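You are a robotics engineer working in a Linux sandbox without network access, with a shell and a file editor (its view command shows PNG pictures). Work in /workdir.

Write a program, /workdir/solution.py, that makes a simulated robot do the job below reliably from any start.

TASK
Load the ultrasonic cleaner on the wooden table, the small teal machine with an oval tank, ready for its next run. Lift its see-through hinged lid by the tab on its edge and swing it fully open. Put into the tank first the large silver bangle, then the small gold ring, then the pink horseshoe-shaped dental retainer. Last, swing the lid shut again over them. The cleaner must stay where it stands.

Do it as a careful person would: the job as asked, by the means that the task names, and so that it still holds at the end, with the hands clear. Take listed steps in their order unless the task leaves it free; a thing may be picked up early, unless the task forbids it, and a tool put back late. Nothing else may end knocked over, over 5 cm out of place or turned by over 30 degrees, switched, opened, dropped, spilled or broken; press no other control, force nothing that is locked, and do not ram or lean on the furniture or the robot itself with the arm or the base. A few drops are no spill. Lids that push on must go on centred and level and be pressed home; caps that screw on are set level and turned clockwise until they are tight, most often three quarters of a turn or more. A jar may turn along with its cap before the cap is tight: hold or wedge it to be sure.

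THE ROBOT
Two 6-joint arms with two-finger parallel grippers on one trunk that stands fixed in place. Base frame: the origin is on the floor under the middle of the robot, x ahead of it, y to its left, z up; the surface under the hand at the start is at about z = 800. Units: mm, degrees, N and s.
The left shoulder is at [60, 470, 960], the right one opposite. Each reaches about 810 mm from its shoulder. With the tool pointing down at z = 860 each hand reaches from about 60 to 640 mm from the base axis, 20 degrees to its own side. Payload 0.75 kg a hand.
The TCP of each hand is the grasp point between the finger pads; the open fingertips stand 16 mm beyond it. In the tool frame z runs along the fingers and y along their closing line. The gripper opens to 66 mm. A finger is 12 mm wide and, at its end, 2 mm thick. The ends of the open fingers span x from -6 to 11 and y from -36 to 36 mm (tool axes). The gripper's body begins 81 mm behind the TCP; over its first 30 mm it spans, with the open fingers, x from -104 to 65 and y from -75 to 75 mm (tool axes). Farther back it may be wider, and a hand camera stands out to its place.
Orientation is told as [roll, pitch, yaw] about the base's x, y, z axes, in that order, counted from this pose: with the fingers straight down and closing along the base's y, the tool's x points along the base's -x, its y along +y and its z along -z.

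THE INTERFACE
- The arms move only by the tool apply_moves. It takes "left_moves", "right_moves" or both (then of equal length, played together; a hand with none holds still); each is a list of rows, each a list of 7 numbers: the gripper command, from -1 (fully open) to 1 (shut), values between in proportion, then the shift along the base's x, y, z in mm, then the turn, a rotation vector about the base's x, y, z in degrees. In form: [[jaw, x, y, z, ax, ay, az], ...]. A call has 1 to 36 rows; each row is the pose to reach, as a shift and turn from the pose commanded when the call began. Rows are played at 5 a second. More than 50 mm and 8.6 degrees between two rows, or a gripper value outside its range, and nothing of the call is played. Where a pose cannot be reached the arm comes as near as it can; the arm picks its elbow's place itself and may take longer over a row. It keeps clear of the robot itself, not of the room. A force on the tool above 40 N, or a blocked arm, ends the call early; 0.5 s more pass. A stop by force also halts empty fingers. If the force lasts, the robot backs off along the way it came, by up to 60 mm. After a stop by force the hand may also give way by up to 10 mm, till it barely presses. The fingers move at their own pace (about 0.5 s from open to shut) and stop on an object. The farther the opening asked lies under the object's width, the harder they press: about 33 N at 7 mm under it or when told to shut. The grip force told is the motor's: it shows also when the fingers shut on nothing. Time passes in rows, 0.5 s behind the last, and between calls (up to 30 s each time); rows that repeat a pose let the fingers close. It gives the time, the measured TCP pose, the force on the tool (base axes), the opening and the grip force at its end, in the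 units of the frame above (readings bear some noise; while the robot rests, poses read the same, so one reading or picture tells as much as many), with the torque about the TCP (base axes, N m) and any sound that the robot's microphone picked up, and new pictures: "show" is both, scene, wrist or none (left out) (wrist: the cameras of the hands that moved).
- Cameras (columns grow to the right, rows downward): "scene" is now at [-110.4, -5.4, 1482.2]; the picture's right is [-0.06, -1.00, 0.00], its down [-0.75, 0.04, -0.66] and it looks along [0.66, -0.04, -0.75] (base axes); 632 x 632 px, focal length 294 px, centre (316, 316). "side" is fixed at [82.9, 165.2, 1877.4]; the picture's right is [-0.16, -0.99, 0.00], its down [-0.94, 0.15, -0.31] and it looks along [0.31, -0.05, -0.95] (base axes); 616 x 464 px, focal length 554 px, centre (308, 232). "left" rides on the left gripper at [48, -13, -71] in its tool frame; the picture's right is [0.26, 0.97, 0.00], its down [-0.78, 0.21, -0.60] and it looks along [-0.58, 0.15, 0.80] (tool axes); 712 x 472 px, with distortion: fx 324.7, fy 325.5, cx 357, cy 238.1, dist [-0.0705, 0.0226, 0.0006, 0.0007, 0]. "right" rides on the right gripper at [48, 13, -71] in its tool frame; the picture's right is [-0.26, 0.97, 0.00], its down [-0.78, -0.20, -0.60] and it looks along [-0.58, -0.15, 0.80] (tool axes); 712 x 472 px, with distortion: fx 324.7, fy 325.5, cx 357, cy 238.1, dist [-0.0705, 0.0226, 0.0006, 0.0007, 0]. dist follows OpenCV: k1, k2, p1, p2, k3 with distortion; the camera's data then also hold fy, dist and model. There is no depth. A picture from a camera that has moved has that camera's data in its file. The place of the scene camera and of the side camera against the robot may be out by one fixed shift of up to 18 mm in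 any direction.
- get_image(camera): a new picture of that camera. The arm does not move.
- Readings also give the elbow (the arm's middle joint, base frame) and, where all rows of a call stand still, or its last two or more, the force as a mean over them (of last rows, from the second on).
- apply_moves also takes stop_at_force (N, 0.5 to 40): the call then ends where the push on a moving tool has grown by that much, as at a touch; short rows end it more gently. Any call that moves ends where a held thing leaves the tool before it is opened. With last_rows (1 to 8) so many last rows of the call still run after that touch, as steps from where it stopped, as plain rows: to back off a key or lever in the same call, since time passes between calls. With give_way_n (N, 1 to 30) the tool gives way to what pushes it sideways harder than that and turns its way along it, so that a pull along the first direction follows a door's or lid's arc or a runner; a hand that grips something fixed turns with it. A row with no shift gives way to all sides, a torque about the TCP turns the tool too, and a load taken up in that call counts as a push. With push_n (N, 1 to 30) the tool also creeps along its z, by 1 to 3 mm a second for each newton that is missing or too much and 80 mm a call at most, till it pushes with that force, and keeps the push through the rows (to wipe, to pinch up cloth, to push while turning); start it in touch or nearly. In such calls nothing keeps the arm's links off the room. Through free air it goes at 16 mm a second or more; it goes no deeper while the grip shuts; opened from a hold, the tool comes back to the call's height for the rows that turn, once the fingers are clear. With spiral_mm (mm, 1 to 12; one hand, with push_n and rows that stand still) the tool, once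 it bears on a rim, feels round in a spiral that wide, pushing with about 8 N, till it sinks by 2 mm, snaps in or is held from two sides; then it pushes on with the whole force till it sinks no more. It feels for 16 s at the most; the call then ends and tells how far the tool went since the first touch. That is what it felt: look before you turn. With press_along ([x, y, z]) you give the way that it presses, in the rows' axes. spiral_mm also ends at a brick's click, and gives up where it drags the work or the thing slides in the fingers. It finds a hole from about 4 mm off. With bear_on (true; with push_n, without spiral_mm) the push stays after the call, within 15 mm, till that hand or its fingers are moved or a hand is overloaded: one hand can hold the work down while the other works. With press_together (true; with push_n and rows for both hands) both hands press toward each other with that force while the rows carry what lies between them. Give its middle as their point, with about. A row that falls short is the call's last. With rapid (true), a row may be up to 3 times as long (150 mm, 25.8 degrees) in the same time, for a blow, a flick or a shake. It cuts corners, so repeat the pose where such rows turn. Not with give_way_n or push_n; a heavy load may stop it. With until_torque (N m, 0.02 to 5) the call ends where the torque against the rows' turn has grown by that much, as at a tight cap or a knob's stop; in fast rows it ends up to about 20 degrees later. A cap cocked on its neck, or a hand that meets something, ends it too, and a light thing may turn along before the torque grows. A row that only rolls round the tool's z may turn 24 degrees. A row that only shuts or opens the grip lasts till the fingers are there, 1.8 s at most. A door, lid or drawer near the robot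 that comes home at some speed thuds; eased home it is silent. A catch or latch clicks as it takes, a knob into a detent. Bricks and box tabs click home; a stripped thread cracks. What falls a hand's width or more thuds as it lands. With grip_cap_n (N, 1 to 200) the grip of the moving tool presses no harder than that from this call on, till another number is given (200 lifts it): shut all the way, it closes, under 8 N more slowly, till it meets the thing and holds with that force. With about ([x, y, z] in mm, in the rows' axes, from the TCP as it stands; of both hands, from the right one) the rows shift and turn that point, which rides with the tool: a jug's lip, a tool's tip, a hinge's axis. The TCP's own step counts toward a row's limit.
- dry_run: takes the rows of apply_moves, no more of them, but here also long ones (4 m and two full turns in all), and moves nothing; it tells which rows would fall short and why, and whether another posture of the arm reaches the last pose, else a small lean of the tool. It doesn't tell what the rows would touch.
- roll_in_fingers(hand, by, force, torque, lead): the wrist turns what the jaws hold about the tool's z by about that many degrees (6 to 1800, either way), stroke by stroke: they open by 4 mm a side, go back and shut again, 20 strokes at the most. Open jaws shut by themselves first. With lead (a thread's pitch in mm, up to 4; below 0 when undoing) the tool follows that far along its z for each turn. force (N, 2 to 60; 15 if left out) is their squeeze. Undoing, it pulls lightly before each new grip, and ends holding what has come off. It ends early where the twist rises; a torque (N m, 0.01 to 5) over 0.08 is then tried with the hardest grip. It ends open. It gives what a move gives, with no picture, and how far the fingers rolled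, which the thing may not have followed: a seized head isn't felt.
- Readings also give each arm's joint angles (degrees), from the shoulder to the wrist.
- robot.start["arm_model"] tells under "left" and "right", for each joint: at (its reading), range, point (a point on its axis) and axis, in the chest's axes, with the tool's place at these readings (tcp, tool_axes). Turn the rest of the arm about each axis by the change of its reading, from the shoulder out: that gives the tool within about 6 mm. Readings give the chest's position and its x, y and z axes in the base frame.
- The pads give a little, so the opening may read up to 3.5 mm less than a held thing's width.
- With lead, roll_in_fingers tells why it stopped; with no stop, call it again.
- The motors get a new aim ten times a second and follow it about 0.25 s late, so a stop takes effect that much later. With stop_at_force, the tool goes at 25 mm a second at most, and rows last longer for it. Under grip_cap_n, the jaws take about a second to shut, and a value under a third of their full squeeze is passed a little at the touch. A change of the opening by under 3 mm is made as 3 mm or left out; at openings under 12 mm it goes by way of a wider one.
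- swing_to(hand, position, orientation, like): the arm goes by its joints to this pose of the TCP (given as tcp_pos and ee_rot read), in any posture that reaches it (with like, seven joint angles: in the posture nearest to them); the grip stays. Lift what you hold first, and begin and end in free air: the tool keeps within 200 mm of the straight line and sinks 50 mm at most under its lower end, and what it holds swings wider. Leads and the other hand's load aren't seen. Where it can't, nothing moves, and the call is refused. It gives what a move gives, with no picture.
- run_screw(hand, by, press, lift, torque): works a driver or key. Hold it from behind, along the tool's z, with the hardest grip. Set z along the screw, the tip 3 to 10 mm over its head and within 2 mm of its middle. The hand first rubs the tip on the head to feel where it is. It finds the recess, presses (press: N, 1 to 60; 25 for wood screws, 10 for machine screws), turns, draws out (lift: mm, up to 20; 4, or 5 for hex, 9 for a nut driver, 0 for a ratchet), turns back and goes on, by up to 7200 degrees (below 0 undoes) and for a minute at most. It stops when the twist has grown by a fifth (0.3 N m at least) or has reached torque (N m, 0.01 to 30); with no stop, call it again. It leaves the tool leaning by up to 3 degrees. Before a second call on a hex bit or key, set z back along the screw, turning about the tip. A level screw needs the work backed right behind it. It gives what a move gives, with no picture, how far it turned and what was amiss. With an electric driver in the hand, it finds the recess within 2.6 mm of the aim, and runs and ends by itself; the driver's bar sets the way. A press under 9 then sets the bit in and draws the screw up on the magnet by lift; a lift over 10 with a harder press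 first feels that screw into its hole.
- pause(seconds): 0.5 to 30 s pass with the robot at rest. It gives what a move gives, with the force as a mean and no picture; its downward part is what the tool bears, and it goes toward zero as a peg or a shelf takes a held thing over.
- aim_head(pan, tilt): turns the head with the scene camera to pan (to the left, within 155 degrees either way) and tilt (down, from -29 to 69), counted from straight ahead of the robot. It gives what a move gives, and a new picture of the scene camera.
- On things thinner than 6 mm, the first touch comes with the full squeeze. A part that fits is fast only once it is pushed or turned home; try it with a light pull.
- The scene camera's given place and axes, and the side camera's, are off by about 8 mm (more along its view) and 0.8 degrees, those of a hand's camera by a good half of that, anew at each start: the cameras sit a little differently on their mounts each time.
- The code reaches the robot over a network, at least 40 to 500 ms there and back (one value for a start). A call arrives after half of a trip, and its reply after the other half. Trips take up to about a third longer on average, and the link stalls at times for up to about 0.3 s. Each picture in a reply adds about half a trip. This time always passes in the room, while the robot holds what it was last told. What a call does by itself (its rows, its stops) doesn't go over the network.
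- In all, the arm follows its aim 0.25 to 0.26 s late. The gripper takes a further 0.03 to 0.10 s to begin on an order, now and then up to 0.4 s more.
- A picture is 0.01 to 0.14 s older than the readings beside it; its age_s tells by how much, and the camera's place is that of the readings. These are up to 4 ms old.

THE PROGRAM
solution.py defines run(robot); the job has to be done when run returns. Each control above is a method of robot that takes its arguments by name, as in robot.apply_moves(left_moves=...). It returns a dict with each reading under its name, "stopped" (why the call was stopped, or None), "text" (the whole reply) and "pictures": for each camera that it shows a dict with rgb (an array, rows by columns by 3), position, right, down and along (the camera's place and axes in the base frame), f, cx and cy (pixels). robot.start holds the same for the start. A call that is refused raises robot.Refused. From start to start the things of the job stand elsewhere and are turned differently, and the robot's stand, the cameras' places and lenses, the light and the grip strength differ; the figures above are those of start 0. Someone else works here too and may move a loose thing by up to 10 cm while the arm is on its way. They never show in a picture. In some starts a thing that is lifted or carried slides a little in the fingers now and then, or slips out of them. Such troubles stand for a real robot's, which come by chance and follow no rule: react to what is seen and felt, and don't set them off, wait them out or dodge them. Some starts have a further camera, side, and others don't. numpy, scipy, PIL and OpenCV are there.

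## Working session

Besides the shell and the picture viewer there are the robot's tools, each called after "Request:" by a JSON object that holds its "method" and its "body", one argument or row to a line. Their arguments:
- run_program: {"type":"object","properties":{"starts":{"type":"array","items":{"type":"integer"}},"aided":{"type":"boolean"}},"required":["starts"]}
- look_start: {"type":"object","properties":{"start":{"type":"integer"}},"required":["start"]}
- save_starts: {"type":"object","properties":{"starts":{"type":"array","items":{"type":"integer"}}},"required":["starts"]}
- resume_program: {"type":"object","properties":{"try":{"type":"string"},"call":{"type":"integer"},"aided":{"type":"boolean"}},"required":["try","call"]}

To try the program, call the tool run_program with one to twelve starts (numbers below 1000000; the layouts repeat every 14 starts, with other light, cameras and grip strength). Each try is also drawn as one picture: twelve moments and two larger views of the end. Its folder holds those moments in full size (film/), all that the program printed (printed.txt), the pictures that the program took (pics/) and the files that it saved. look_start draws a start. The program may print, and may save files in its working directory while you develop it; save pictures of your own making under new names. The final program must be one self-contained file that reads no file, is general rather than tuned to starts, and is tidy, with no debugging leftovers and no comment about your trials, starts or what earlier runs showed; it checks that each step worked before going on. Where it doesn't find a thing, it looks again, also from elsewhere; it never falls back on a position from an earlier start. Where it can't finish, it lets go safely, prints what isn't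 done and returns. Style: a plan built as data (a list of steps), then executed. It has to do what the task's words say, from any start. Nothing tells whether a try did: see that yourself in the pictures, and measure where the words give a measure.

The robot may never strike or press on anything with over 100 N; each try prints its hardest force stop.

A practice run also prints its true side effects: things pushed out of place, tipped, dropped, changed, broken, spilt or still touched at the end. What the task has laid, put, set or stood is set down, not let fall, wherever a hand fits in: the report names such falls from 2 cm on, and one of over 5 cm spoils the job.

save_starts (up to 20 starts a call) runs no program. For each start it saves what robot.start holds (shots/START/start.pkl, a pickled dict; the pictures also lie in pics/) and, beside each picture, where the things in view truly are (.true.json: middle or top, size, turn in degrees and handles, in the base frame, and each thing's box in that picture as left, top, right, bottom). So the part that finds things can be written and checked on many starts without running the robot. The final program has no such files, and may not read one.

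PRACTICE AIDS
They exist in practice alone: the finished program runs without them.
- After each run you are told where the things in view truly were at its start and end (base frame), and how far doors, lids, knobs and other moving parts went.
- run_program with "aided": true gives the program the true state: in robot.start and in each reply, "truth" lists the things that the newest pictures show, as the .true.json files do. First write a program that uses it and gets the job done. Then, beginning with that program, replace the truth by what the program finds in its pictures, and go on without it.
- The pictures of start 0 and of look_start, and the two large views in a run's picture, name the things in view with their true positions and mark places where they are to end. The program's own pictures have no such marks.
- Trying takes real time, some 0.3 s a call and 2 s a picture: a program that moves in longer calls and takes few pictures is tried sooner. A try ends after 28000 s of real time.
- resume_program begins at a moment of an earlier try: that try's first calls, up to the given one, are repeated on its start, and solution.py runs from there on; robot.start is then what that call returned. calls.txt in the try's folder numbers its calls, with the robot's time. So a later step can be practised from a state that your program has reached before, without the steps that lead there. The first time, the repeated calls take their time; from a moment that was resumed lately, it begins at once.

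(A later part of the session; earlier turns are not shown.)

View /workdir/v/a.png

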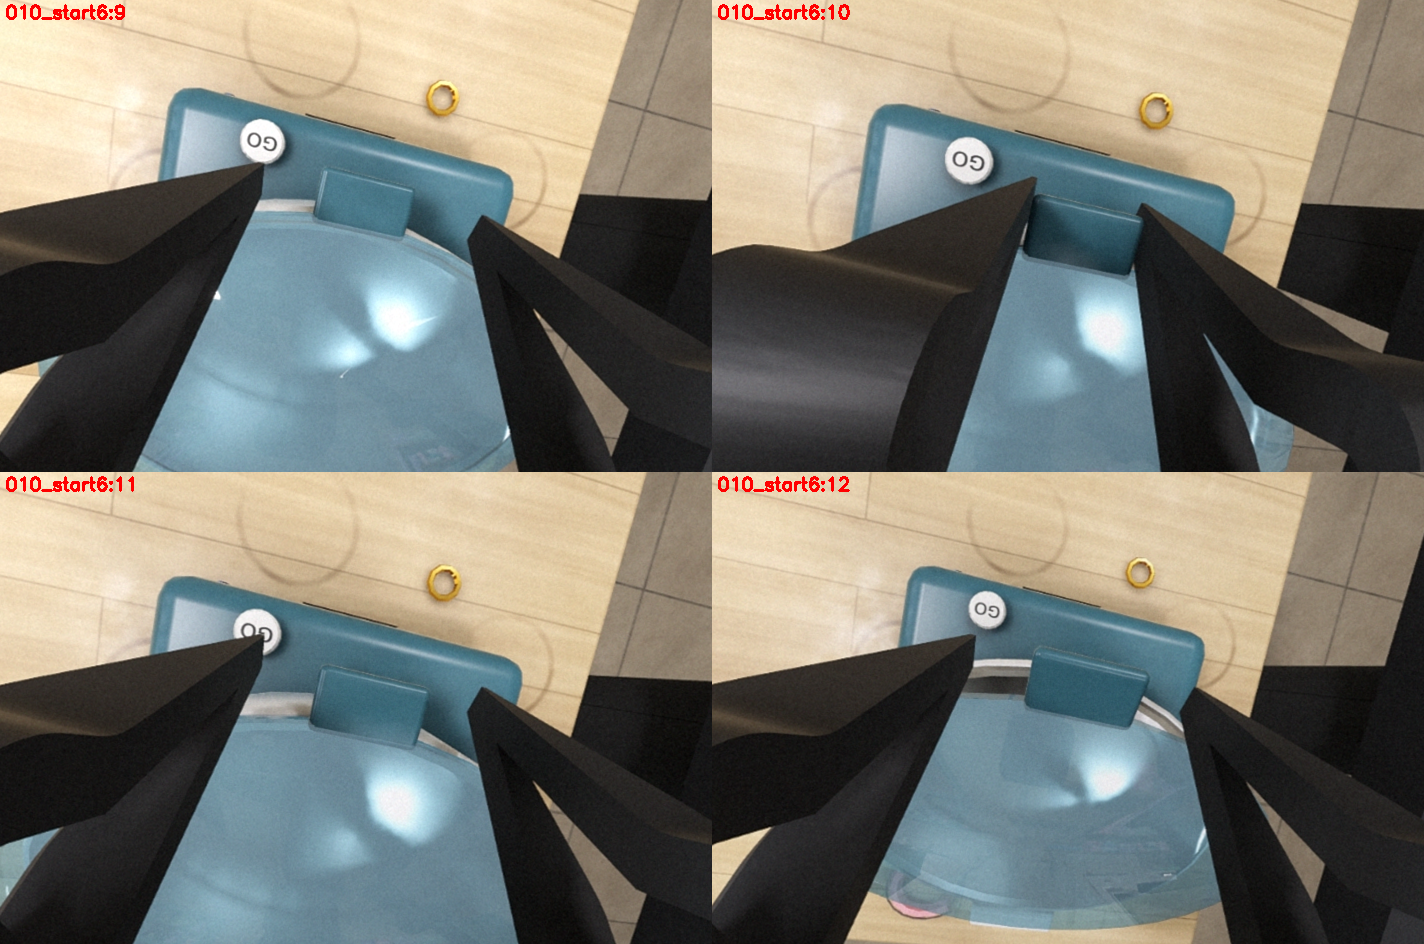

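```bash
cd /workdir; ls; wc -l src/*.py dev/*.py; cat src/a_geo.py src/b_arm.py
```

```text
dev
pics
runs
shots
solution.py
src
start0
v
   87 src/a_geo.py
  187 src/b_arm.py
  269 src/c_vis.py
  170 src/d_room.py
  106 src/d_things.py
   89 src/e_plan.py
  229 src/f_hand.py
   55 dev/ba.py
   26 dev/base.py
    6 dev/cmp.py
   31 dev/dbg.py
   28 dev/e1.py
   38 dev/e2.py
   56 dev/e3.py
   26 dev/e4.py
   29 dev/e5.py
   16 dev/e6.py
   44 dev/e7.py
   72 dev/fba.py
   24 dev/kin.py
   26 dev/lagfit.py
    5 dev/lagshow.py
    6 dev/load.py
    8 dev/showlog.py
    9 dev/sub.py
   16 dev/t_crop.py
   24 dev/t_det.py
   18 dev/t_det2.py
   14 dev/t_plan.py
   25 dev/t_scene.py
    9 dev/t_search.py
    7 dev/t_tab.py
   26 dev/t_tank.py
   99 dev/vis0.py
 1880 total
import cv2
import numpy as np
from scipy.spatial import cKDTree
from scipy.spatial.transform import Rotation


class Trouble(Exception):
    """A step could not be done."""


# ---------------------------------------------------------------- geometry (mm, degrees)

inv, norm = np.linalg.inv, np.linalg.norm
UP = np.array([0.0, 0.0, 1.0])
TOOL_DOWN = np.diag([-1.0, 1.0, -1.0])


def turn(vector):
    """Rotation matrix of a rotation vector."""
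    return Rotation.from_rotvec(np.array(vector, float), degrees=True).as_matrix()


def turn_vector(matrix):
    return Rotation.from_matrix(matrix).as_rotvec(degrees=True)


def about(axis, angle):
    """Rotation matrices about a coordinate axis, for one angle or an array of them."""
    a = np.radians(np.asarray(angle, float))
    i, j = (axis + 1) % 3, (axis + 2) % 3
    R = np.zeros(a.shape + (3, 3))
    R[..., axis, axis] = 1
    R[..., i, i] = R[..., j, j] = np.cos(a)
    R[..., j, i], R[..., i, j] = np.sin(a), -np.sin(a)
    return R


def pose(R=np.eye(3), p=(0, 0, 0)):
    R, p = np.asarray(R, float), np.asarray(p, float)
    T = np.zeros(np.broadcast_shapes(R.shape[:-2], p.shape[:-1]) + (4, 4))
    T[..., :3, :3], T[..., :3, 3], T[..., 3, 3] = R, p, 1
    return T


def apply(T, points):
    """Points carried by a pose; an array of poses gives one set of points for each."""
    points = np.asarray(points, float)
    if points.ndim == 1:
        return T[..., :3, :3] @ points + T[..., :3, 3]
    return points @ np.swapaxes(T[..., :3, :3], -1, -2) + T[..., None, :3, 3]


def nudge(x, centre=np.zeros(3)):
    """The motion that shifts by x[:3] and turns by x[3:] about a centre."""
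    R = turn(x[3:6])
    return pose(R, x[:3] + centre - R @ centre)


def axes_matrix(*columns):
    u, _, v = np.linalg.svd(np.array(columns, float).T)
    return u @ v


def grid(*axes):
    """All combinations of the given values, one flat array for each axis."""
    return [g.ravel() for g in np.meshgrid(*[np.asarray(a, float) for a in axes], indexing="ij")]


def heading(vector):
    return np.degrees(np.arctan2(vector[..., 1], vector[..., 0]))


def wrap(angle):
    return (angle + 180) % 360 - 180


def oval(a, b, z, centre=(0, 0), n=48):
    t = np.arange(n) * 2 * np.pi / n
    return np.stack([centre[0] + a * np.cos(t), centre[1] + b * np.sin(t), np.full(n, float(z))], 1)


def rounded_box(low, high, radius):
    low, high = np.array(low) + radius, np.array(high) - radius
    u, v = np.radians(grid(np.linspace(0, 90, 5), np.linspace(0, 90, 5)))
    octant = radius * np.stack([np.cos(u) * np.cos(v), np.sin(u) * np.cos(v), np.sin(v)], 1)
    corners = np.stack(grid([-1, 1], [-1, 1], [-1, 1]), 1)
    return np.concatenate([np.where(c > 0, high, low) + octant * c for c in corners])


# ---------------------------------------------------------------- the arms

UPPER_ARM, FOREARM, HAND, SHOULDER_BEND = 305.9, 300.0, 200.0, 11.3
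JOINT_LOW = np.array([-170.0, -98, 22, -165, 14, -168])
JOINT_HIGH = np.array([170.0, 64, 165, 165, 120, 168])
JOINT_FRICTION = np.array([0.21, 1.14, 0.46, 0.19, 0.27, 0.2])
JOINT_SLACK = np.array([0.04, 0.05, 0.06, 0.15, 0.1, 0.3])
JAW_OPEN = 66.0
FINGERTIP = np.array([2.5, 0.0, 16.5])


LAG = []


def easing(n):
    """Shares of a way for n even steps, the last of them split so that the arm comes to rest softly."""
    return np.r_[1:n, [n - 0.35] * (n > 1), n][:, None] / n


class Arm:
    """One arm. Its poses and joints are the true ones as far as they are known: readings plus offsets."""

    def __init__(self, robot, side):
        self.robot, self.side = robot, side
        self.sign = 1 if side == "right" else -1
        model = robot.start["arm_model"][side]
        self.shoulder = np.array(robot.start["chest position"]) + model["point"][1]
        self.offsets = np.zeros(6)
        self.mount = None
        self.opening = JAW_OPEN
        self.load = None
        self.read(robot.start)
        self.command = self.reading.copy()
        self.lag = np.stack([np.zeros(6), JOINT_FRICTION], 1)
        self.lag_doubt = np.array([np.diag([0.5 ** 2, (0.2 * f) ** 2]) for f in JOINT_FRICTION])
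        self.way = np.zeros(6)

    def links(self, q):
        """Elbow, wrist and tool pose at these joint angles."""
        q = np.asarray(q, float)
        waist = about(2, self.sign * q[..., 0])
        elbow = self.shoulder + UPPER_ARM * (waist @ about(1, q[..., 1] + SHOULDER_BEND))[..., 2]
        forearm = waist @ about(1, q[..., 1] + q[..., 2])
        wrist = elbow + FOREARM * forearm[..., 2]
        R = forearm @ about(2, self.sign * q[..., 3]) @ about(1, q[..., 4]) @ about(2, self.sign * q[..., 5])
        return elbow, wrist, pose(R, wrist + HAND * R[..., 2])

    def forward(self, q):
        return self.links(q)[2]

    def inverse(self, T):
        """Joint angles for tool poses; a pose out of reach gives the stretched arm."""
        w = T[..., :3, 3] - HAND * T[..., :3, 2] - self.shoulder
        d = norm(w, axis=-1)

        def corner(near, far):
            return np.degrees(np.arccos(np.clip((near ** 2 + d ** 2 - far ** 2) / (2 * near * d), -1, 1)))

        slope = np.degrees(np.arccos(w[..., 2] / d))
        shoulder = slope - corner(UPPER_ARM, FOREARM) - SHOULDER_BEND
        forearm = slope + corner(FOREARM, UPPER_ARM)
        M = np.swapaxes(about(2, heading(w)) @ about(1, forearm), -1, -2) @ T[..., :3, :3]
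        roll, spin = heading(M[..., 2]), np.degrees(np.arctan2(M[..., 2, 1], -M[..., 2, 0]))
        bend = np.degrees(np.arccos(np.clip(M[..., 2, 2], -1, 1)))
        return np.stack([self.sign * heading(w), shoulder, forearm - shoulder,
                         self.sign * roll, bend, self.sign * spin], -1)

    @staticmethod
    def room(q):
        """How many degrees the tightest joint has left."""
        return np.minimum(q - JOINT_LOW, JOINT_HIGH - q).min(-1)

    @property
    def joints(self):
        return self.motors + self.offsets

    @property
    def pose(self):
        return self.forward(self.joints)

    def read(self, reply):
        R = Rotation.from_euler("xyz", reply[self.side + "_ee_rot"], degrees=True).as_matrix()
        self.reading = pose(R @ TOOL_DOWN, reply[self.side + "_tcp_pos"])
        self.motors = self.inverse(self.reading)
        self.width = reply[self.side + "_grip_width"]
        self.reply = reply

    def play(self, targets, **options):
        """Send commanded poses as rows, adding rows between those that lie too far apart."""
        jaw = float(np.clip(1 - 2 * self.opening / JAW_OPEN, -1, 1))
        poses = [self.command]
        for T in targets:
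            last = poses[-1]
            shift, spin = T[:3, 3] - last[:3, 3], turn_vector(T[:3, :3] @ last[:3, :3].T)
            n = int(max(norm(shift) / 46, norm(spin) / 7.5)) + 1
            poses += [pose(turn(spin * k / n) @ last[:3, :3], last[:3, 3] + shift * k / n) for k in range(1, n + 1)]
        poses = poses[1:]
        while poses:
            spins = [turn_vector(T[:3, :3] @ self.command[:3, :3].T) for T in poses[:36]]
            count = next((k for k, spin in enumerate(spins) if norm(spin) > 75), len(spins))
            rows = [[jaw, *map(float, T[:3, 3] - self.command[:3, 3]), *map(float, spin)]
                    for T, spin in zip(poses[:count], spins)]
            self.read(self.robot.apply_moves(**{self.side + "_moves": rows}, **options))
            self.command, poses = poses[count - 1], poses[count:]
            if self.reply.get("sound"): print('   sound', self.reply['sound'])
            if self.reply["stopped"] or "out of reach" in self.reply["text"]:
                print('   STOP', self.reply['stopped'], self.reply['text'][:200])
                self.anchor()
                return False
        return True

    def anchor(self):
        """Command the present pose outright, since rows only tell changes of the commanded pose."""
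        self.way[:] = 0
        self.command = self.lead(self.motors)
        angles = Rotation.from_matrix(self.command[:3, :3] @ TOOL_DOWN).as_euler("xyz", degrees=True)
        self.read(self.robot.swing_to(hand=self.side, position=self.command[:3, 3].tolist(), orientation=angles.tolist(),
                                      like=list(self.reply[self.side + "_joint angles"])))

    def sag(self, q):
        """How far gravity takes each joint past its command."""
        elbow, _, T = self.links(q)
        outward = about(2, self.sign * q[0])[:, 0]
        levers = (T[:3, 3] - [self.shoulder, elbow]) @ outward
        return np.r_[0, levers * [0.0034, 0.0018] - [0.4, 0.2], 0, 0, 0]

    def lead(self, q):
        """The pose to command for these motor angles: each joint is led by as much as holds it back."""
        return self.forward(q - self.sag(q) - self.lag[:, 0] + self.way * self.lag[:, 1])

    def follow(self, path, learn=True, **options):
        """Pass through joint angles, one row each."""
        began, at, targets = self.motors, self.motors.copy(), []
        for q in np.atleast_2d(path) - self.offsets:
            moving = np.abs(q - at) > JOINT_SLACK
            self.way = np.where(moving, np.sign(q - at), 0.7 * self.way)
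            at = np.where(moving, q, at)
            targets.append(self.lead(at))
        if not self.play(targets, **options):
            return False
        if learn:
            self.learn_lag(began, at)
        return True

    def learn_lag(self, began, goal):
        """Update each joint's bias and friction from how far it stayed behind its command."""
        behind = self.motors - self.inverse(self.command) - self.sag(self.motors)
        LAG.append((self.side, began, self.motors, self.inverse(self.command) + self.sag(self.motors), self.way.copy(), self.lag.copy()))
        travel = np.abs(self.motors - began)
        stuck = (travel < 0.3 * np.abs(goal - began)) & (travel < 0.1)
        self.lag_doubt[:, 0, 0] += (0.07 + 0.002 * travel.sum()) ** 2
        for j in np.flatnonzero(np.abs(self.way) == 1):
            h = np.array([1.0, -self.way[j]])
            gain = self.lag_doubt[j] @ h / (h @ self.lag_doubt[j] @ h + (0.06 + 0.001 * travel.sum()) ** 2)
            self.lag[j] += gain * (behind[j] - 0.1 * stuck[j] * self.way[j] - h @ self.lag[j])
            self.lag_doubt[j] -= np.outer(gain, h @ self.lag_doubt[j])
        self.lag[:, 1] = np.clip(self.lag[:, 1], 0.6 * JOINT_FRICTION, 1.7 * JOINT_FRICTION)

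    def line(self, target, step, start=None):
        """Joint angles along the straight line to a pose."""
        start = self.pose if start is None else start
        shift, spin = target[:3, 3] - start[:3, 3], turn_vector(target[:3, :3] @ start[:3, :3].T)
        n = int(max(norm(shift) / step, norm(spin) / (0.4 * step))) + 1
        t = easing(n)
        return self.inverse(pose(turn(spin * t) @ start[:3, :3], start[:3, 3] + shift * t))

    def miss(self, target):
        return apply(target, FINGERTIP) - apply(self.pose, FINGERTIP)

    def reach(self, target, step=12, within=1.5, tries=6):
        """Go straight to a pose and correct until the fingertips are there. Gives the distance that is left."""
        for _ in range(tries):
            if not self.follow(self.line(target, step)):
                return np.inf
            left = norm(self.miss(target))
            print('      reach %.1f' % left)
            if left < within:
                break
        return left

    def grip(self, opening, rows=3, **options):
        """Move the fingers, with the joints at ease where they stand."""
        self.opening, self.way[:] = opening, 0
        self.play([self.lead(self.motors)] * rows, **options)
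        return self.width
```

```bash
cd /workdir; cat src/c_vis.py
```

```text
# ---------------------------------------------------------------- pictures

class View:
    """A picture without lens distortion, and the camera's pose in the base frame."""

    def __init__(self, picture):
        rgb = picture["rgb"]
        self.focal = np.array([picture["f"], picture.get("fy", picture["f"])])
        self.centre = np.array([picture["cx"], picture["cy"]])
        self.size = np.array(rgb.shape[1::-1])
        if "dist" in picture:
            K = np.array([[self.focal[0], 0, self.centre[0]], [0, self.focal[1], self.centre[1]], [0, 0, 1]])
            maps = cv2.initUndistortRectifyMap(K, np.array(picture["dist"], float), None, K,
                                               rgb.shape[1::-1], cv2.CV_32FC1)
            rgb = cv2.remap(rgb, *maps, cv2.INTER_CUBIC, borderMode=cv2.BORDER_REPLICATE)
        self.rgb = rgb.astype(np.float32)
        self.pose = pose(axes_matrix(picture["right"], picture["down"], picture["along"]), picture["position"])
        smooth = cv2.GaussianBlur(self.rgb, (0, 0), 0.8)
        self.light = smooth.mean(2)
        self.blue = np.log((smooth[..., 2] + 25) / (smooth[..., 0] + 25))
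        self.hidden = np.zeros(rgb.shape[:2], np.float32)

    def pixels(self, points):
        """Pixels of points given in the camera's frame."""
        return points[..., :2] / np.maximum(points[..., 2:], 5) * self.focal + self.centre

    def project(self, points):
        return self.pixels(apply(inv(self.pose), points))

    def inside(self, pixels, border=0):
        return ((pixels >= border) & (pixels <= self.size - 1 - border)).all(-1)

    @staticmethod
    def sample(image, pixels):
        """Image values at a two-dimensional array of pixels."""
        pixels = pixels.astype(np.float32)
        return cv2.remap(image, pixels[..., 0], pixels[..., 1], cv2.INTER_LINEAR, borderMode=cv2.BORDER_REPLICATE)


def fill_hull(image, pixels, value):
    hull = cv2.convexHull(np.round(np.clip(pixels, -5e3, 5e3) * 8).astype(np.int32))
    cv2.fillConvexPoly(image, hull, value, shift=3)


def hull_samples(view, points, spacing):
    """Evenly spaced samples on the outline of a convex body: their pixels, outward normals and places."""
    uv = view.pixels(points)
    first = cv2.convexHull(uv.astype(np.float32), returnPoints=False)[:, 0]
    second = np.roll(first, -1)
    edge = uv[second] - uv[first]
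    length = norm(edge, axis=1) + 1e-9
    ends = np.r_[0, np.cumsum(length)]
    along = np.arange(spacing / 2, min(ends[-1], 8000), spacing)
    k = np.searchsorted(ends, along) - 1
    t = ((along - ends[k]) / length[k])[:, None]
    a, b = points[first[k]], points[second[k]]
    t_space = t * a[:, 2:] / (t * a[:, 2:] + (1 - t) * b[:, 2:])
    normal = edge[k, ::-1] * [1, -1] / length[k, None]
    pixel = uv[first[k]] + edge[k] * t
    keep = view.inside(pixel, 5)
    return pixel[keep], normal[keep], (a + (b - a) * t_space)[keep]


def profiles(view, images, pixels, normals, reach):
    """For each image, the values one pixel before and behind the places along each normal."""
    s = np.arange(-reach - 1, reach + 1.01, 0.5)
    line = pixels[:, None] + s[:, None] * normals[:, None]
    values = [view.sample(image, line) for image in images]
    return s[2:-2], [(v[:, :-4], v[:, 4:]) for v in values]


def best_peak(s, score, reach):
    """Place and height of the strongest nearby peak in each row."""
    peak = np.zeros(score.shape, bool)
    peak[:, 1:-1] = (score[:, 1:-1] >= score[:, :-2]) & (score[:, 1:-1] >= score[:, 2:])
    k = np.argmax(np.sqrt(np.maximum(score, 0)) * np.exp(-0.5 * (s / reach) ** 2) * peak, 1)
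    row, k = np.arange(len(score)), np.clip(k, 1, len(s) - 2)
    a, b, c = score[row, k - 1], score[row, k], score[row, k + 1]
    fine = np.clip(0.5 * (a - c) / np.minimum(a - 2 * b + c, -1e-6), -0.5, 0.5)
    return s[k] + 0.5 * fine, b * peak[row, k] * (a > 0) * (c > 0)


def solve(residuals, x, sigma, weights, scale, rounds=3):
    """Robust Gauss-Newton steps on x, which is expected within sigma of zero. Gives x and its covariance."""
    for _ in range(rounds):
        r = residuals(x)
        J = np.stack([(residuals(x + 0.02 * e) - r) / 0.02 for e in np.eye(len(x))], 1)
        w = weights / (1 + (r / scale) ** 2)
        H = J.T @ (J * w[:, None]) + np.diag(1 / sigma ** 2)
        x = x - np.linalg.solve(H, J.T @ (w * r) + x / sigma ** 2)
    return x, inv(H)


# ---------------------------------------------------------------- the fingers in the hand's camera

# Cross-sections of a finger: z, then its span in x and, from the pad outward, in y.
FINGER = [(16.6, -2.4, 7.5, 0.0, 1.8), (-20.0, -15.2, 15.0, 3.4, 17.4), (-40.0, -23.0, 22.0, 4.0, 25.0),
          (-51.0, -28.0, 28.0, 5.0, 27.0), (-70.0, -28.0, 22.0, 5.0, 27.0)]


def finger_corners(side, width, sections):
    return np.array([[x, side * (width / 2 + y), z] for z, *span in sections for x in span[:2] for y in span[2:]])


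def hide_fingers(view, mount, width):
    for side in (1, -1):
        for k in range(len(FINGER) - 1):
            corners = finger_corners(side, width, FINGER[k:k + 2])
            fill_hull(view.hidden, view.pixels(apply(inv(mount), corners)), 1)
    view.hidden = cv2.dilate(view.hidden, np.ones((11, 11), np.uint8))


def fit_mount(views, width, told):
    """The camera's true pose on the tool, from the outlines of the dark fingers; and the share that fits."""
    x, sigma = np.zeros(6), np.array([5, 5, 5, 0.3, 0.3, 0.3])
    for reach in (45, 35, 25, 15, 8, 5, 3, 3):
        to_camera = inv(nudge(x, told[:3, 3]) @ told)
        found = []
        for view, side in [(view, side) for view in views for side in (1, -1)]:
            corners = apply(to_camera, finger_corners(side, width, FINGER[:2]))
            pixel, normal, place = hull_samples(view, corners, 3)
            place = apply(inv(to_camera), place)
            s, [(inner, outer)] = profiles(view, [view.light], pixel, normal, reach)
            still_finger = np.maximum.accumulate(np.pad(inner, ((0, 0), (3, 0)))[:, :-3], 1) < 110
            shift, height = best_peak(s, (outer - inner) * still_finger, 2 * reach)
            weight = np.clip((height - 8) / 15, 0, 1) * (place[:, 2] > -19)
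            found.append((place, pixel + shift[:, None] * normal, normal, weight))
        place, edge, normal, weight = map(np.concatenate, zip(*found))

        def residuals(x):
            return ((views[0].pixels(apply(inv(nudge(x, told[:3, 3]) @ told), place)) - edge) * normal).sum(1)

        x = solve(residuals, x, sigma, weight, reach / 5)[0]
    share = (weight * (np.abs(residuals(x)) < 0.8)).sum() / (place[:, 2] > -19).sum()
    return nudge(x, told[:3, 3]) @ told, share


# ---------------------------------------------------------------- the cleaner
# Its frame: origin on the table under the middle of its base, y from the tab toward the hinge.

TANK_MIDDLE = np.array([0.0, 15.3])
TANK_OUTER, TANK_INNER = np.array([92.7, 60.2]), np.array([84.0, 52.0])
BASE_TOP, TANK_FLOOR, TANK_RIM = 55.0, 60.0, 110.0
CLEANER_MIDDLE = np.array([0.0, 0.0, 90.0])
HINGE = np.array([0.0, 79.0, 113.0])
LID_OPEN = 100.0
TAB_WIDTH = 31.0

# Convex parts: corner points, and how blue each looks (the table counts as 0).
PARTS = {
    "base": (rounded_box([-93.7, -84.2, 2], [93.7, 79.3, BASE_TOP], 14.2), 3),
    "button": (np.concatenate([oval(10.1, 10.1, z, (45, -65), 16) for z in (BASE_TOP, 62)]), 1),
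    "hinge": (rounded_box([-19.7, 70, 70], [19.7, 85.6, 109.1], 1), 1),
    "tank": (np.concatenate([oval(*TANK_OUTER, z, TANK_MIDDLE) for z in (BASE_TOP, 108)]), 1),
    "lid": (np.concatenate([oval(91.5 * k, 59.5 * k, z, TANK_MIDDLE) for k, z in ((1, 114.4), (0.6, 116))]), 2),
    "tab": (rounded_box([-15.8, -57.6, 112.8], [15.8, -40.9, 116.3], 1), 3),
}
LID_PARTS = ("lid", "tab")


def lid_pose(angle):
    """Carries points of the shut lid to where they are when it is open by this angle."""
    R = about(0, -np.asarray(angle, float))
    return pose(R, HINGE - R @ HINGE)


def paint_cleaner(view, T, angle, image):
    """Paint part numbers, far parts first, for the cleaner at pose T in the camera's frame."""
    eye = inv(T)[:3, 3]
    behind = {"hinge": eye[1] < 72, "button": (eye[:2] - [45, -65]) @ [0.35, -0.93] < -15}
    names = ["base", *[n for n in behind if behind[n]], "tank", *[n for n in behind if not behind[n]], *LID_PARTS]
    bodies = [apply(T @ lid_pose(angle * (name in LID_PARTS)), PARTS[name][0]) for name in names]
    for k, body in enumerate(bodies):
        fill_hull(image, view.pixels(body), k + 1)
    return names, bodies, np.array([0] + [PARTS[name][1] for name in names])


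def cleaner_edges(view, T, angle, reach):
    """The visible outline of the cleaner's parts, and the edges found within reach of it."""
    labels = np.zeros(view.light.shape, np.uint8)
    names, bodies, blueness = paint_cleaner(view, T, angle, labels)
    outline = []
    for k, (name, body) in enumerate(zip(names, bodies), 1):
        pixel, normal, place = hull_samples(view, body, 2 if name in ("tab", "button") else 4)
        inner, outer, at = [tuple(np.round(pixel + d * normal).astype(int).T[::-1]) for d in (-2, 2, 0)]
        keep = (labels[inner] == k) & (labels[outer] < k) & (view.hidden[at] == 0)
        on_lid = name in LID_PARTS
        place = apply(inv(T @ lid_pose(angle * on_lid)), place)
        sign = np.sign(blueness[k] - blueness[labels[outer]])
        outline.append([a[keep] for a in (pixel, normal, place, sign, np.full(len(keep), name))])
    pixel, normal, place, sign, part = map(np.concatenate, zip(*outline))
    if len(pixel) < 30:
        return None
    s, (blue, light, hidden) = profiles(view, [view.blue, view.light, view.hidden], pixel, normal, reach)
    d_blue = blue[0] - blue[1]
    d_light = np.abs(light[0] - light[1]) / (0.5 * (light[0] + light[1]) + 60)
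    expected = d_blue * sign[:, None]
    score = np.where(sign[:, None] != 0, expected + 0.5 * d_light * (expected > 0), 0.6 * (np.abs(d_blue) + d_light))
    shift, height = best_peak(s, score * (hidden[0] + hidden[1] == 0), reach)
    return place, part, pixel + shift[:, None] * normal, normal, np.clip((height - 0.03) / 0.1, 0, 1), shift


class Sighting:
    """The cleaner's pose in a camera's frame and its lid's angle, fitted to the edges in one picture."""

    def __init__(self, view, guess, angle, doubt, reaches):
        """doubt: how many mm and degrees the guessed pose, and how many degrees the lid's angle, may be off."""
        x, sigma = np.zeros(7), np.array([doubt[0]] * 3 + [doubt[1]] * 3 + [doubt[2]])
        centre = apply(guess, CLEANER_MIDDLE)
        self.pose, self.angle, self.share, self.count, self.lid_share = guess, angle, 0.0, 0, 0.0
        for reach in reaches:
            edges = cleaner_edges(view, self.pose, self.angle, reach)
            if edges is None:
                return
            place, part, edge, normal, weight, _ = edges
            on_lid = np.isin(part, LID_PARTS)

            def residuals(x):
                points = np.where(on_lid[:, None], apply(lid_pose(angle + x[6]), place), place)
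                return ((view.pixels(apply(nudge(x, centre) @ guess, points)) - edge) * normal).sum(1)

            x, self.doubt = solve(residuals, x, sigma, weight * min(0.15, 1.5 / reach), reach / 5)
            self.pose, self.angle = nudge(x, centre) @ guess, angle + x[6]
        fits = (np.abs(residuals(x)) < 1.2) & (weight > 0.15)
        self.share, self.count = fits.mean(), int(fits.sum())
        self.lid_share = fits[on_lid].sum() / max(on_lid.sum(), 20)


def aim_at_cleaner(view, T, angle, reach=18):
    """Turn a rough pose in the camera's frame so that the cleaner's shape covers the bluest patch nearby.

    Gives that pose and how well it matches."""
    labels = np.zeros(view.light.shape, np.uint8)
    blueness = paint_cleaner(view, T, angle, labels)[2]

    def small(image):
        return cv2.resize(image.astype(np.float32), None, fx=0.25, fy=0.25, interpolation=cv2.INTER_AREA)

    shape = small(np.minimum(blueness[labels], 2))
    near = cv2.dilate((shape > 0).astype(np.uint8), np.ones((15, 15), np.uint8)) > 0
    if not near.any():
        return T, 0.0
    shape = np.where(near, shape - shape[near].mean(), 0).astype(np.float32)
    blue = np.clip(view.blue, -0.9, 0.4)
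    blue = small((blue - blue[view.hidden == 0].mean()) * (1 - view.hidden))
    _, match, _, peak = cv2.minMaxLoc(cv2.matchTemplate(np.pad(blue, reach), shape, cv2.TM_CCORR))
    right, down = np.degrees((np.array(peak) - reach) * 4 / view.focal)
    return pose(turn([-down, right, 0])) @ T, match / (norm(shape) + 1e-6)


FINE_FIT = (6, 2, 4), (12, 8, 6, 4, 3, 3)
ROUGH_FIT = (20, 6, 4), (24, 24, 16, 12, 8, 6, 4, 3, 3)


def search_cleaner(view, place, angle):
    """The best sighting of a cleaner that stands on the table near a place, turned any way."""
    eye, guesses = view.pose[:3, 3], []
    for yaw in range(0, 360, 15):
        T = pose(about(2, yaw), place)
        for reach in (40, 8):
            aimed, match = aim_at_cleaner(view, inv(view.pose) @ T, angle, reach)
            ray = apply(view.pose @ aimed, CLEANER_MIDDLE) - eye
            T[:2, 3] = eye[:2] + ray[:2] * (place[2] + CLEANER_MIDDLE[2] - eye[2]) / min(ray[2], -1)
        guesses.append((match, T))
    guesses.sort(key=lambda guess: -guess[0])
    sightings = [Sighting(view, inv(view.pose) @ T, angle, *ROUGH_FIT) for _, T in guesses[:8]]
    return max(sightings, key=lambda seen: seen.share * seen.count)
```

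```bash
cd /workdir; cat src/d_room.py src/d_things.py
```

```text
# ---------------------------------------------------------------- free space

TABLE = 800.0

# Boxes round the gripper's body and cameras, in the tool frame.
BODY = [([-30, -75, -100], [30, 75, -78]), ([-104, -25, -132], [-40, 25, -95]),
        ([30, -24, -95], [65, 24, -68]), ([-34, -34, -200], [34, 34, -105])]


def box_surface(low, high, spacing):
    points = np.stack(grid(*[np.linspace(a, b, int((b - a) / spacing) + 2) for a, b in zip(low, high)]), 1)
    return points[((points == low) | (points == high)).any(1)]


BODY_POINTS = np.concatenate([box_surface(low, high, 24) for low, high in BODY])


def finger_points(opening, up_to=FINGER[0][0]):
    """Points along the fingers' edges, from their roots up to a given z."""
    table = np.array(FINGER)[::-1]
    sections = [[z] + [np.interp(z, table[:, 0], column) for column in table.T[1:]]
                for z in np.linspace(table[0, 0], up_to, 9)]
    return np.concatenate([finger_corners(side, opening, sections) for side in (1, -1)])


def beyond(*gaps):
    """Signed distance from a body that is the overlap of slabs, given the distances from each."""
    gaps = np.stack(np.broadcast_arrays(*gaps))
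    return np.sqrt((np.maximum(gaps, 0) ** 2).sum(0)) + np.minimum(gaps.max(0), 0)


def box_gap(p, low, high):
    return beyond(*[np.maximum(low[k] - p[..., k], p[..., k] - high[k]) for k in range(3)])


def oval_gap(p, radii):
    x, y = p[..., 0] - TANK_MIDDLE[0], p[..., 1] - TANK_MIDDLE[1] + 1e-6
    k = np.hypot(x / radii[0], y / radii[1])
    return (k - 1) * k / np.hypot(x / radii[0] ** 2, y / radii[1] ** 2)


def cleaner_gap(p, lid):
    """Distance of points in the cleaner's frame from all of it but the tank's floor, with the lid at an angle."""
    z = p[..., 2]
    base = box_gap(p, [-94, -85, 0], [94, 86, BASE_TOP + 7])
    tank = beyond(oval_gap(p, TANK_OUTER), z - TANK_RIM)
    hollow = oval_gap(p, TANK_INNER)
    p = apply(inv(lid_pose(lid)), p)
    cover = beyond(oval_gap(p, TANK_OUTER), np.abs(p[..., 2] - 114) - 3)
    tab = box_gap(p, [-16, -58, 112], [16, -40, 117])
    return np.minimum(np.maximum(np.minimum(base, tank), -hollow), np.minimum(cover, tab))


def tool_axes(bearing, pitch, spin=0):
    """Fingers leaning by pitch toward a bearing; without spin the hand's camera looks that way too."""
    return about(2, bearing) @ about(1, -np.asarray(pitch, float)) @ about(2, spin) @ TOOL_DOWN


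def holding(R, place, point=FINGERTIP):
    """Tool poses with axes R that bring a point of the tool to a place."""
    return pose(R, place - R @ np.asarray(point, float))


def backed(T, distance):
    return T @ pose(p=np.multiply.outer(distance, -UP))


def raised(T, height):
    return pose(p=np.multiply.outer(height, UP)) @ T


def short(value, wanted):
    return np.maximum(wanted - value, 0)


def strain(room):
    """The cost of having this many degrees left in the tightest joint."""
    return 1.5 * short(room, 10) + 30 * short(room, 0)


def squeeze(gap):
    """The cost of passing a thing this closely."""
    return short(gap, 18) + 4 * short(gap, 8) + 30 * short(gap, 3)


def cheapest(cost, ranges, random, count=1500, rounds=6):
    """The cheapest parameters within their ranges and their cost, by sampling ever closer round the best ones."""
    low, high = np.array(ranges, float).T
    x = random.uniform(low, high, (2 * count, len(low)))
    for k in range(rounds + 1):
        costs = cost(x.T)
        order = np.argsort(costs)
        best = x[order[:max(80 >> k, 5)]]
        steps = random.normal(size=(count // 3, len(low))) * (high - low) * 0.08 * 0.7 ** k
        x = np.clip(np.concatenate([best, best[random.integers(len(best), size=len(steps))] + steps]), low, high)
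    return best[0], costs[order[0]]


# ---------------------------------------------------------------- what is known of the scene

class Scene:
    """The cleaner's pose, its lid's angle and the arms' joint offsets, kept up to date by a Kalman filter."""

    OFFSET_DOUBT = np.array([0.5, 0.7, 0.7, 1.5, 1.5, 2.5])

    def __init__(self, arms):
        self.arms = arms
        self.cleaner, self.lid = None, 0.0
        self.doubt = np.diag(np.r_[np.zeros(7), self.OFFSET_DOUBT, self.OFFSET_DOUBT] ** 2)
        self.last_motors = [arm.motors for arm in arms]
        self.lying, self.loaded = {}, {}

    def contents(self):
        """Points, in the cleaner's frame, along the things in the tank."""
        return np.concatenate([np.zeros((0, 3))] + [apply(T, thing.wire) for thing, T in self.loaded.items()])

    def set_cleaner(self, T):
        self.cleaner = T
        self.doubt[:6], self.doubt[:, :6] = 0, 0
        self.doubt[:6, :6] = np.diag(np.array([30, 30, 2, 1.5, 1.5, 15]) ** 2)

    def loosen(self, mm, lid=0):
        """Allow for the cleaner and its lid having been moved."""
        self.doubt[:7, :7] += np.diag(np.r_[mm * np.array([1, 1, 0.1, 0.05, 0.05, 0.7]), lid] ** 2)

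    def correct(self, arm, residuals, noise):
        """Take in a measurement: residuals(cleaner's pose, lid's angle, tool's pose) is zero but for this noise."""
        k = self.arms.index(arm)
        own = np.arange(6) + 7 + 6 * k
        travel = min(norm(arm.motors - self.last_motors[k]), 60)
        self.doubt[own, own] += 0.03 ** 2 + 0.0006 * travel
        self.last_motors[k] = arm.motors
        centre = apply(self.cleaner, CLEANER_MIDDLE)

        def f(x):
            return residuals(nudge(x[:6], centre) @ self.cleaner, self.lid + x[6], arm.forward(arm.joints + x[own]))

        x = np.zeros(19)
        for _ in range(3):
            r = f(x)
            J = np.stack([(f(x + 0.02 * e) - r) / 0.02 for e in np.eye(19)], 1)
            gain = self.doubt @ J.T @ inv(J @ self.doubt @ J.T + noise)
            x = gain @ (J @ x - r)
        self.doubt -= gain @ J @ self.doubt
        self.cleaner, self.lid = nudge(x[:6], centre) @ self.cleaner, np.clip(self.lid + x[6], 0, LID_OPEN)
        for other, change in zip(self.arms, x[7:].reshape(2, 6)):
            other.offsets = other.offsets + change

    def take_sighting(self, arm, sighting):
        def residuals(cleaner, lid, tool):
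            T = inv(tool @ arm.mount) @ cleaner
            return np.r_[apply(T, CLEANER_MIDDLE) - apply(sighting.pose, CLEANER_MIDDLE),
                         turn_vector(T[:3, :3] @ sighting.pose[:3, :3].T), lid - sighting.angle]

        self.correct(arm, residuals, sighting.doubt + np.diag([0.4 ** 2] * 3 + [0.25 ** 2] * 4))

    def gap(self, points, lid=None, floor=TABLE):
        """Distance of points from the table, the robot's own plate and the cleaner."""
        gap = np.minimum(points[..., 2] - floor, np.maximum(points[..., 0] - 200, points[..., 2] - TABLE - 60))
        if self.cleaner is None:
            return gap
        return np.minimum(gap, cleaner_gap(apply(inv(self.cleaner), points), self.lid if lid is None else lid))

    def clearance(self, arm, q, points, lid=None, floor=TABLE):
        """For each set of joint angles, the least distance of the arm and these tool points from anything."""
        elbow, wrist, T = arm.links(q)
        forearm = elbow[..., None, :] + np.linspace(0, 1, 7)[:, None] * (wrist - elbow)[..., None, :]
        return np.minimum(self.gap(apply(T, points), lid, floor).min(-1), self.gap(forearm, lid).min(-1) - 50)


# ---------------------------------------------------------------- the things to load

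class Thing:
    """A flat ring or arc. Its frame lies under the arc's centre; an open arc bulges toward y."""

    def __init__(self, name, radii, span, wall, height, by_wall, colourful, cue):
        """cue: how much a spot looks like the thing, given how much lighter, bluer and greener it is than around."""
        self.name, self.radii, self.span, self.cue = name, np.array(radii), span, cue
        self.wall, self.height, self.by_wall, self.colourful = wall, height, by_wall, colourful
        self.grip_width = wall if by_wall else 2 * radii[0] + wall
        self.grip_range = (0, 360) if span == 360 else (40, span - 40)
        self.wire, self.outward = self.arc(np.linspace(0, span, 24 if by_wall else 12, endpoint=span < 360))
        self.underside = self.wire * [1, 1, 0]

    def arc(self, angle):
        """Points along the middle of the wall, and the outward directions there."""
        unit = np.stack([np.cos(np.radians(angle)), np.sin(np.radians(angle)), 0 * angle], -1)
        outward = unit / np.r_[self.radii, 1]
        return unit * np.r_[self.radii, 0] + self.height / 2 * UP, outward / norm(outward, axis=-1, keepdims=True)

    def grasp(self, angle, flip, pitch):
        """Tool poses in the thing's frame that close across the wall, the fingertips on the table."""
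        place, outward = self.arc(angle)
        R = tool_axes(heading(outward) + np.where(flip > 0, 90, -90), pitch)
        toward_low_corner = 5 * np.sign(pitch) * (1 - np.exp(-np.abs(pitch) / 18))
        T = holding(R, place * self.by_wall) @ pose(p=np.multiply.outer(toward_low_corner, [-1, 0, 0]))
        return raised(T, -apply(T, finger_corners(1, 0, FINGER[:1]))[..., 2].min(-1))


def more(value):
    return np.maximum(value, 0)


BANGLE = Thing("silver bangle", (28.3, 28.3), 360, 7.0, 7.0, True, 0.25,
               lambda light, blue, green: more(blue) + 0.5 * np.abs(light))
RING = Thing("gold ring", (9.2, 9.2), 360, 4.0, 4.0, False, 0.5,
             lambda light, blue, green: more(0.6 * more(-light) - blue))
RETAINER = Thing("dental retainer", (24.5, 28.0), 180, 10.0, 10.0, True, 0.75,
                 lambda light, blue, green: 1.5 * more(-green))
THINGS = (BANGLE, RING, RETAINER)
PICK_PLAY, RELEASE_PLAY = 22.0, 11.0


class TopView:
    """A picture laid flat, at 1 mm a pixel, on the xy plane of a frame, with its colours against their surroundings."""

    def __init__(self, view, frame, reach, allowed=None):
        self.frame, self.reach = frame, reach
        steps = np.arange(-reach, reach + 1.0)
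        self.points = apply(frame, np.stack([*np.meshgrid(steps, steps), np.zeros((len(steps),) * 2)], -1))
        seen = apply(inv(view.pose), self.points)
        pixels = view.pixels(seen)
        self.valid = view.inside(pixels, 3) & (seen[..., 2] > 30) & (view.sample(view.hidden, pixels) == 0)
        if allowed is not None:
            self.valid &= allowed(self.points)
        r, g, b = np.moveaxis(np.log(view.sample(view.rgb, pixels).clip(0) + 25), -1, 0)
        self.colours = np.stack([(r + g + b) / 3 - 4.5, b - r, g - (r + b) / 2], -1)
        weight = self.valid[..., None] + np.float32(1e-6)
        mean = cv2.blur(self.colours * weight, (41, 41)) / cv2.blur(weight, (41, 41))[..., None]
        filled = np.where(self.valid[..., None], self.colours, mean)
        around = cv2.medianBlur((128.5 + 100 * filled).clip(0, 255).astype(np.uint8), 41)
        self.contrast = (self.colours - (around - 128.0) / 100) * self.valid[..., None]
        dy, dx = np.gradient(cv2.GaussianBlur(filled.astype(np.float32), (0, 0), 0.6), axis=(0, 1))
        inner = cv2.erode(self.valid.astype(np.uint8), np.ones((5, 5), np.uint8))
        energy, along, across = [cv2.GaussianBlur(product.sum(-1) * inner, (0, 0), 1.3)
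                                 for product in (dx * dx + dy * dy, dx * dx - dy * dy, 2 * dx * dy)]
        grain = 3 * np.median(energy[inner > 0]) + 1e-6 if inner.any() else 1
        self.edges = np.stack([along, across], -1) / (energy + grain)[..., None]

    def match(self, thing, cue, x, y, yaw):
        """For each placing of a thing, how well its wall stands out in colour and how well the edges run along it."""
        T = pose(about(2, yaw), np.stack([x, y, 0 * x], -1) + self.reach)
        across = np.array([-0.5, -0.3, 0, 0.3, 0.5]) * thing.wall + [-2.5, 0, 0, 0, 2.5]
        pixels = apply(T, (thing.wire[:, None] + across[:, None] * thing.outward[:, None]).reshape(-1, 3))[..., :2]
        samples = View.sample(np.dstack([cue, self.valid, self.edges]).astype(np.float32), pixels)
        value, valid, cosine, sine = np.moveaxis(samples.reshape(len(x), -1, 5, 4), -1, 0)
        ridge = value[..., 1:4].mean(-1) - value[..., [0, 4]].max(-1)
        double = 2 * np.radians(heading(thing.outward) + yaw[:, None])
        edge = cosine[..., 1:4].mean(-1) * np.cos(double) + sine[..., 1:4].mean(-1) * np.sin(double)
        valid = valid[..., 1:4].min(-1)
        score = thing.colourful * ridge / (np.abs(ridge) + 0.06) + (1 - thing.colourful) * edge
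        score = np.sort(score * valid + 0.25 * (1 - valid), 1)
        return 0.6 * score.mean(1) + 0.4 * score[:, :score.shape[1] // 2].mean(1)

    def find(self, thing, random, tries=5):
        """The most likely pose of a thing whose wall's middle lies in this plane, and its score from 0 to 1."""
        cue = cv2.GaussianBlur(thing.cue(*np.moveaxis(self.contrast, -1, 0)).astype(np.float32), (0, 0), 0.7)
        size = int(thing.radii.max() + thing.wall + 4)
        y, x = np.mgrid[-size:size + 1, -size:size + 1]
        off, double = np.abs(np.hypot(x, y) - thing.radii.mean()) - thing.wall / 2, 2 * np.arctan2(y, x)
        wall, beside = [(mask / mask.sum()) for mask in (off < 0, (off > 1) & (off < 5))]
        layers = [(2 * thing.colourful * cue / (cue + 0.15), wall - beside),
                  ((1 - thing.colourful) * self.edges[..., 0], wall * np.cos(double)),
                  ((1 - thing.colourful) * self.edges[..., 1], wall * np.sin(double))]
        rough = sum(cv2.filter2D(image, -1, kernel, borderType=cv2.BORDER_CONSTANT) for image, kernel in layers)
        found = []
        for _ in range(tries):
            peak = cv2.minMaxLoc(rough)[3]
            cv2.circle(rough, peak, 10, -1, -1)
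            play = (3, 0) if thing.span == 360 else (7, 180)
            ranges = [(p - self.reach - play[0], p - self.reach + play[0]) for p in peak] + [(-play[1], play[1])]
            found.append(cheapest(lambda x: -self.match(thing, cue, *x), ranges, random, 100 + 3 * play[1], 4))
        (x, y, yaw), cost = min(found, key=lambda f: f[1])
        return self.frame @ pose(about(2, yaw), [x, y, -thing.height / 2]), -cost
```

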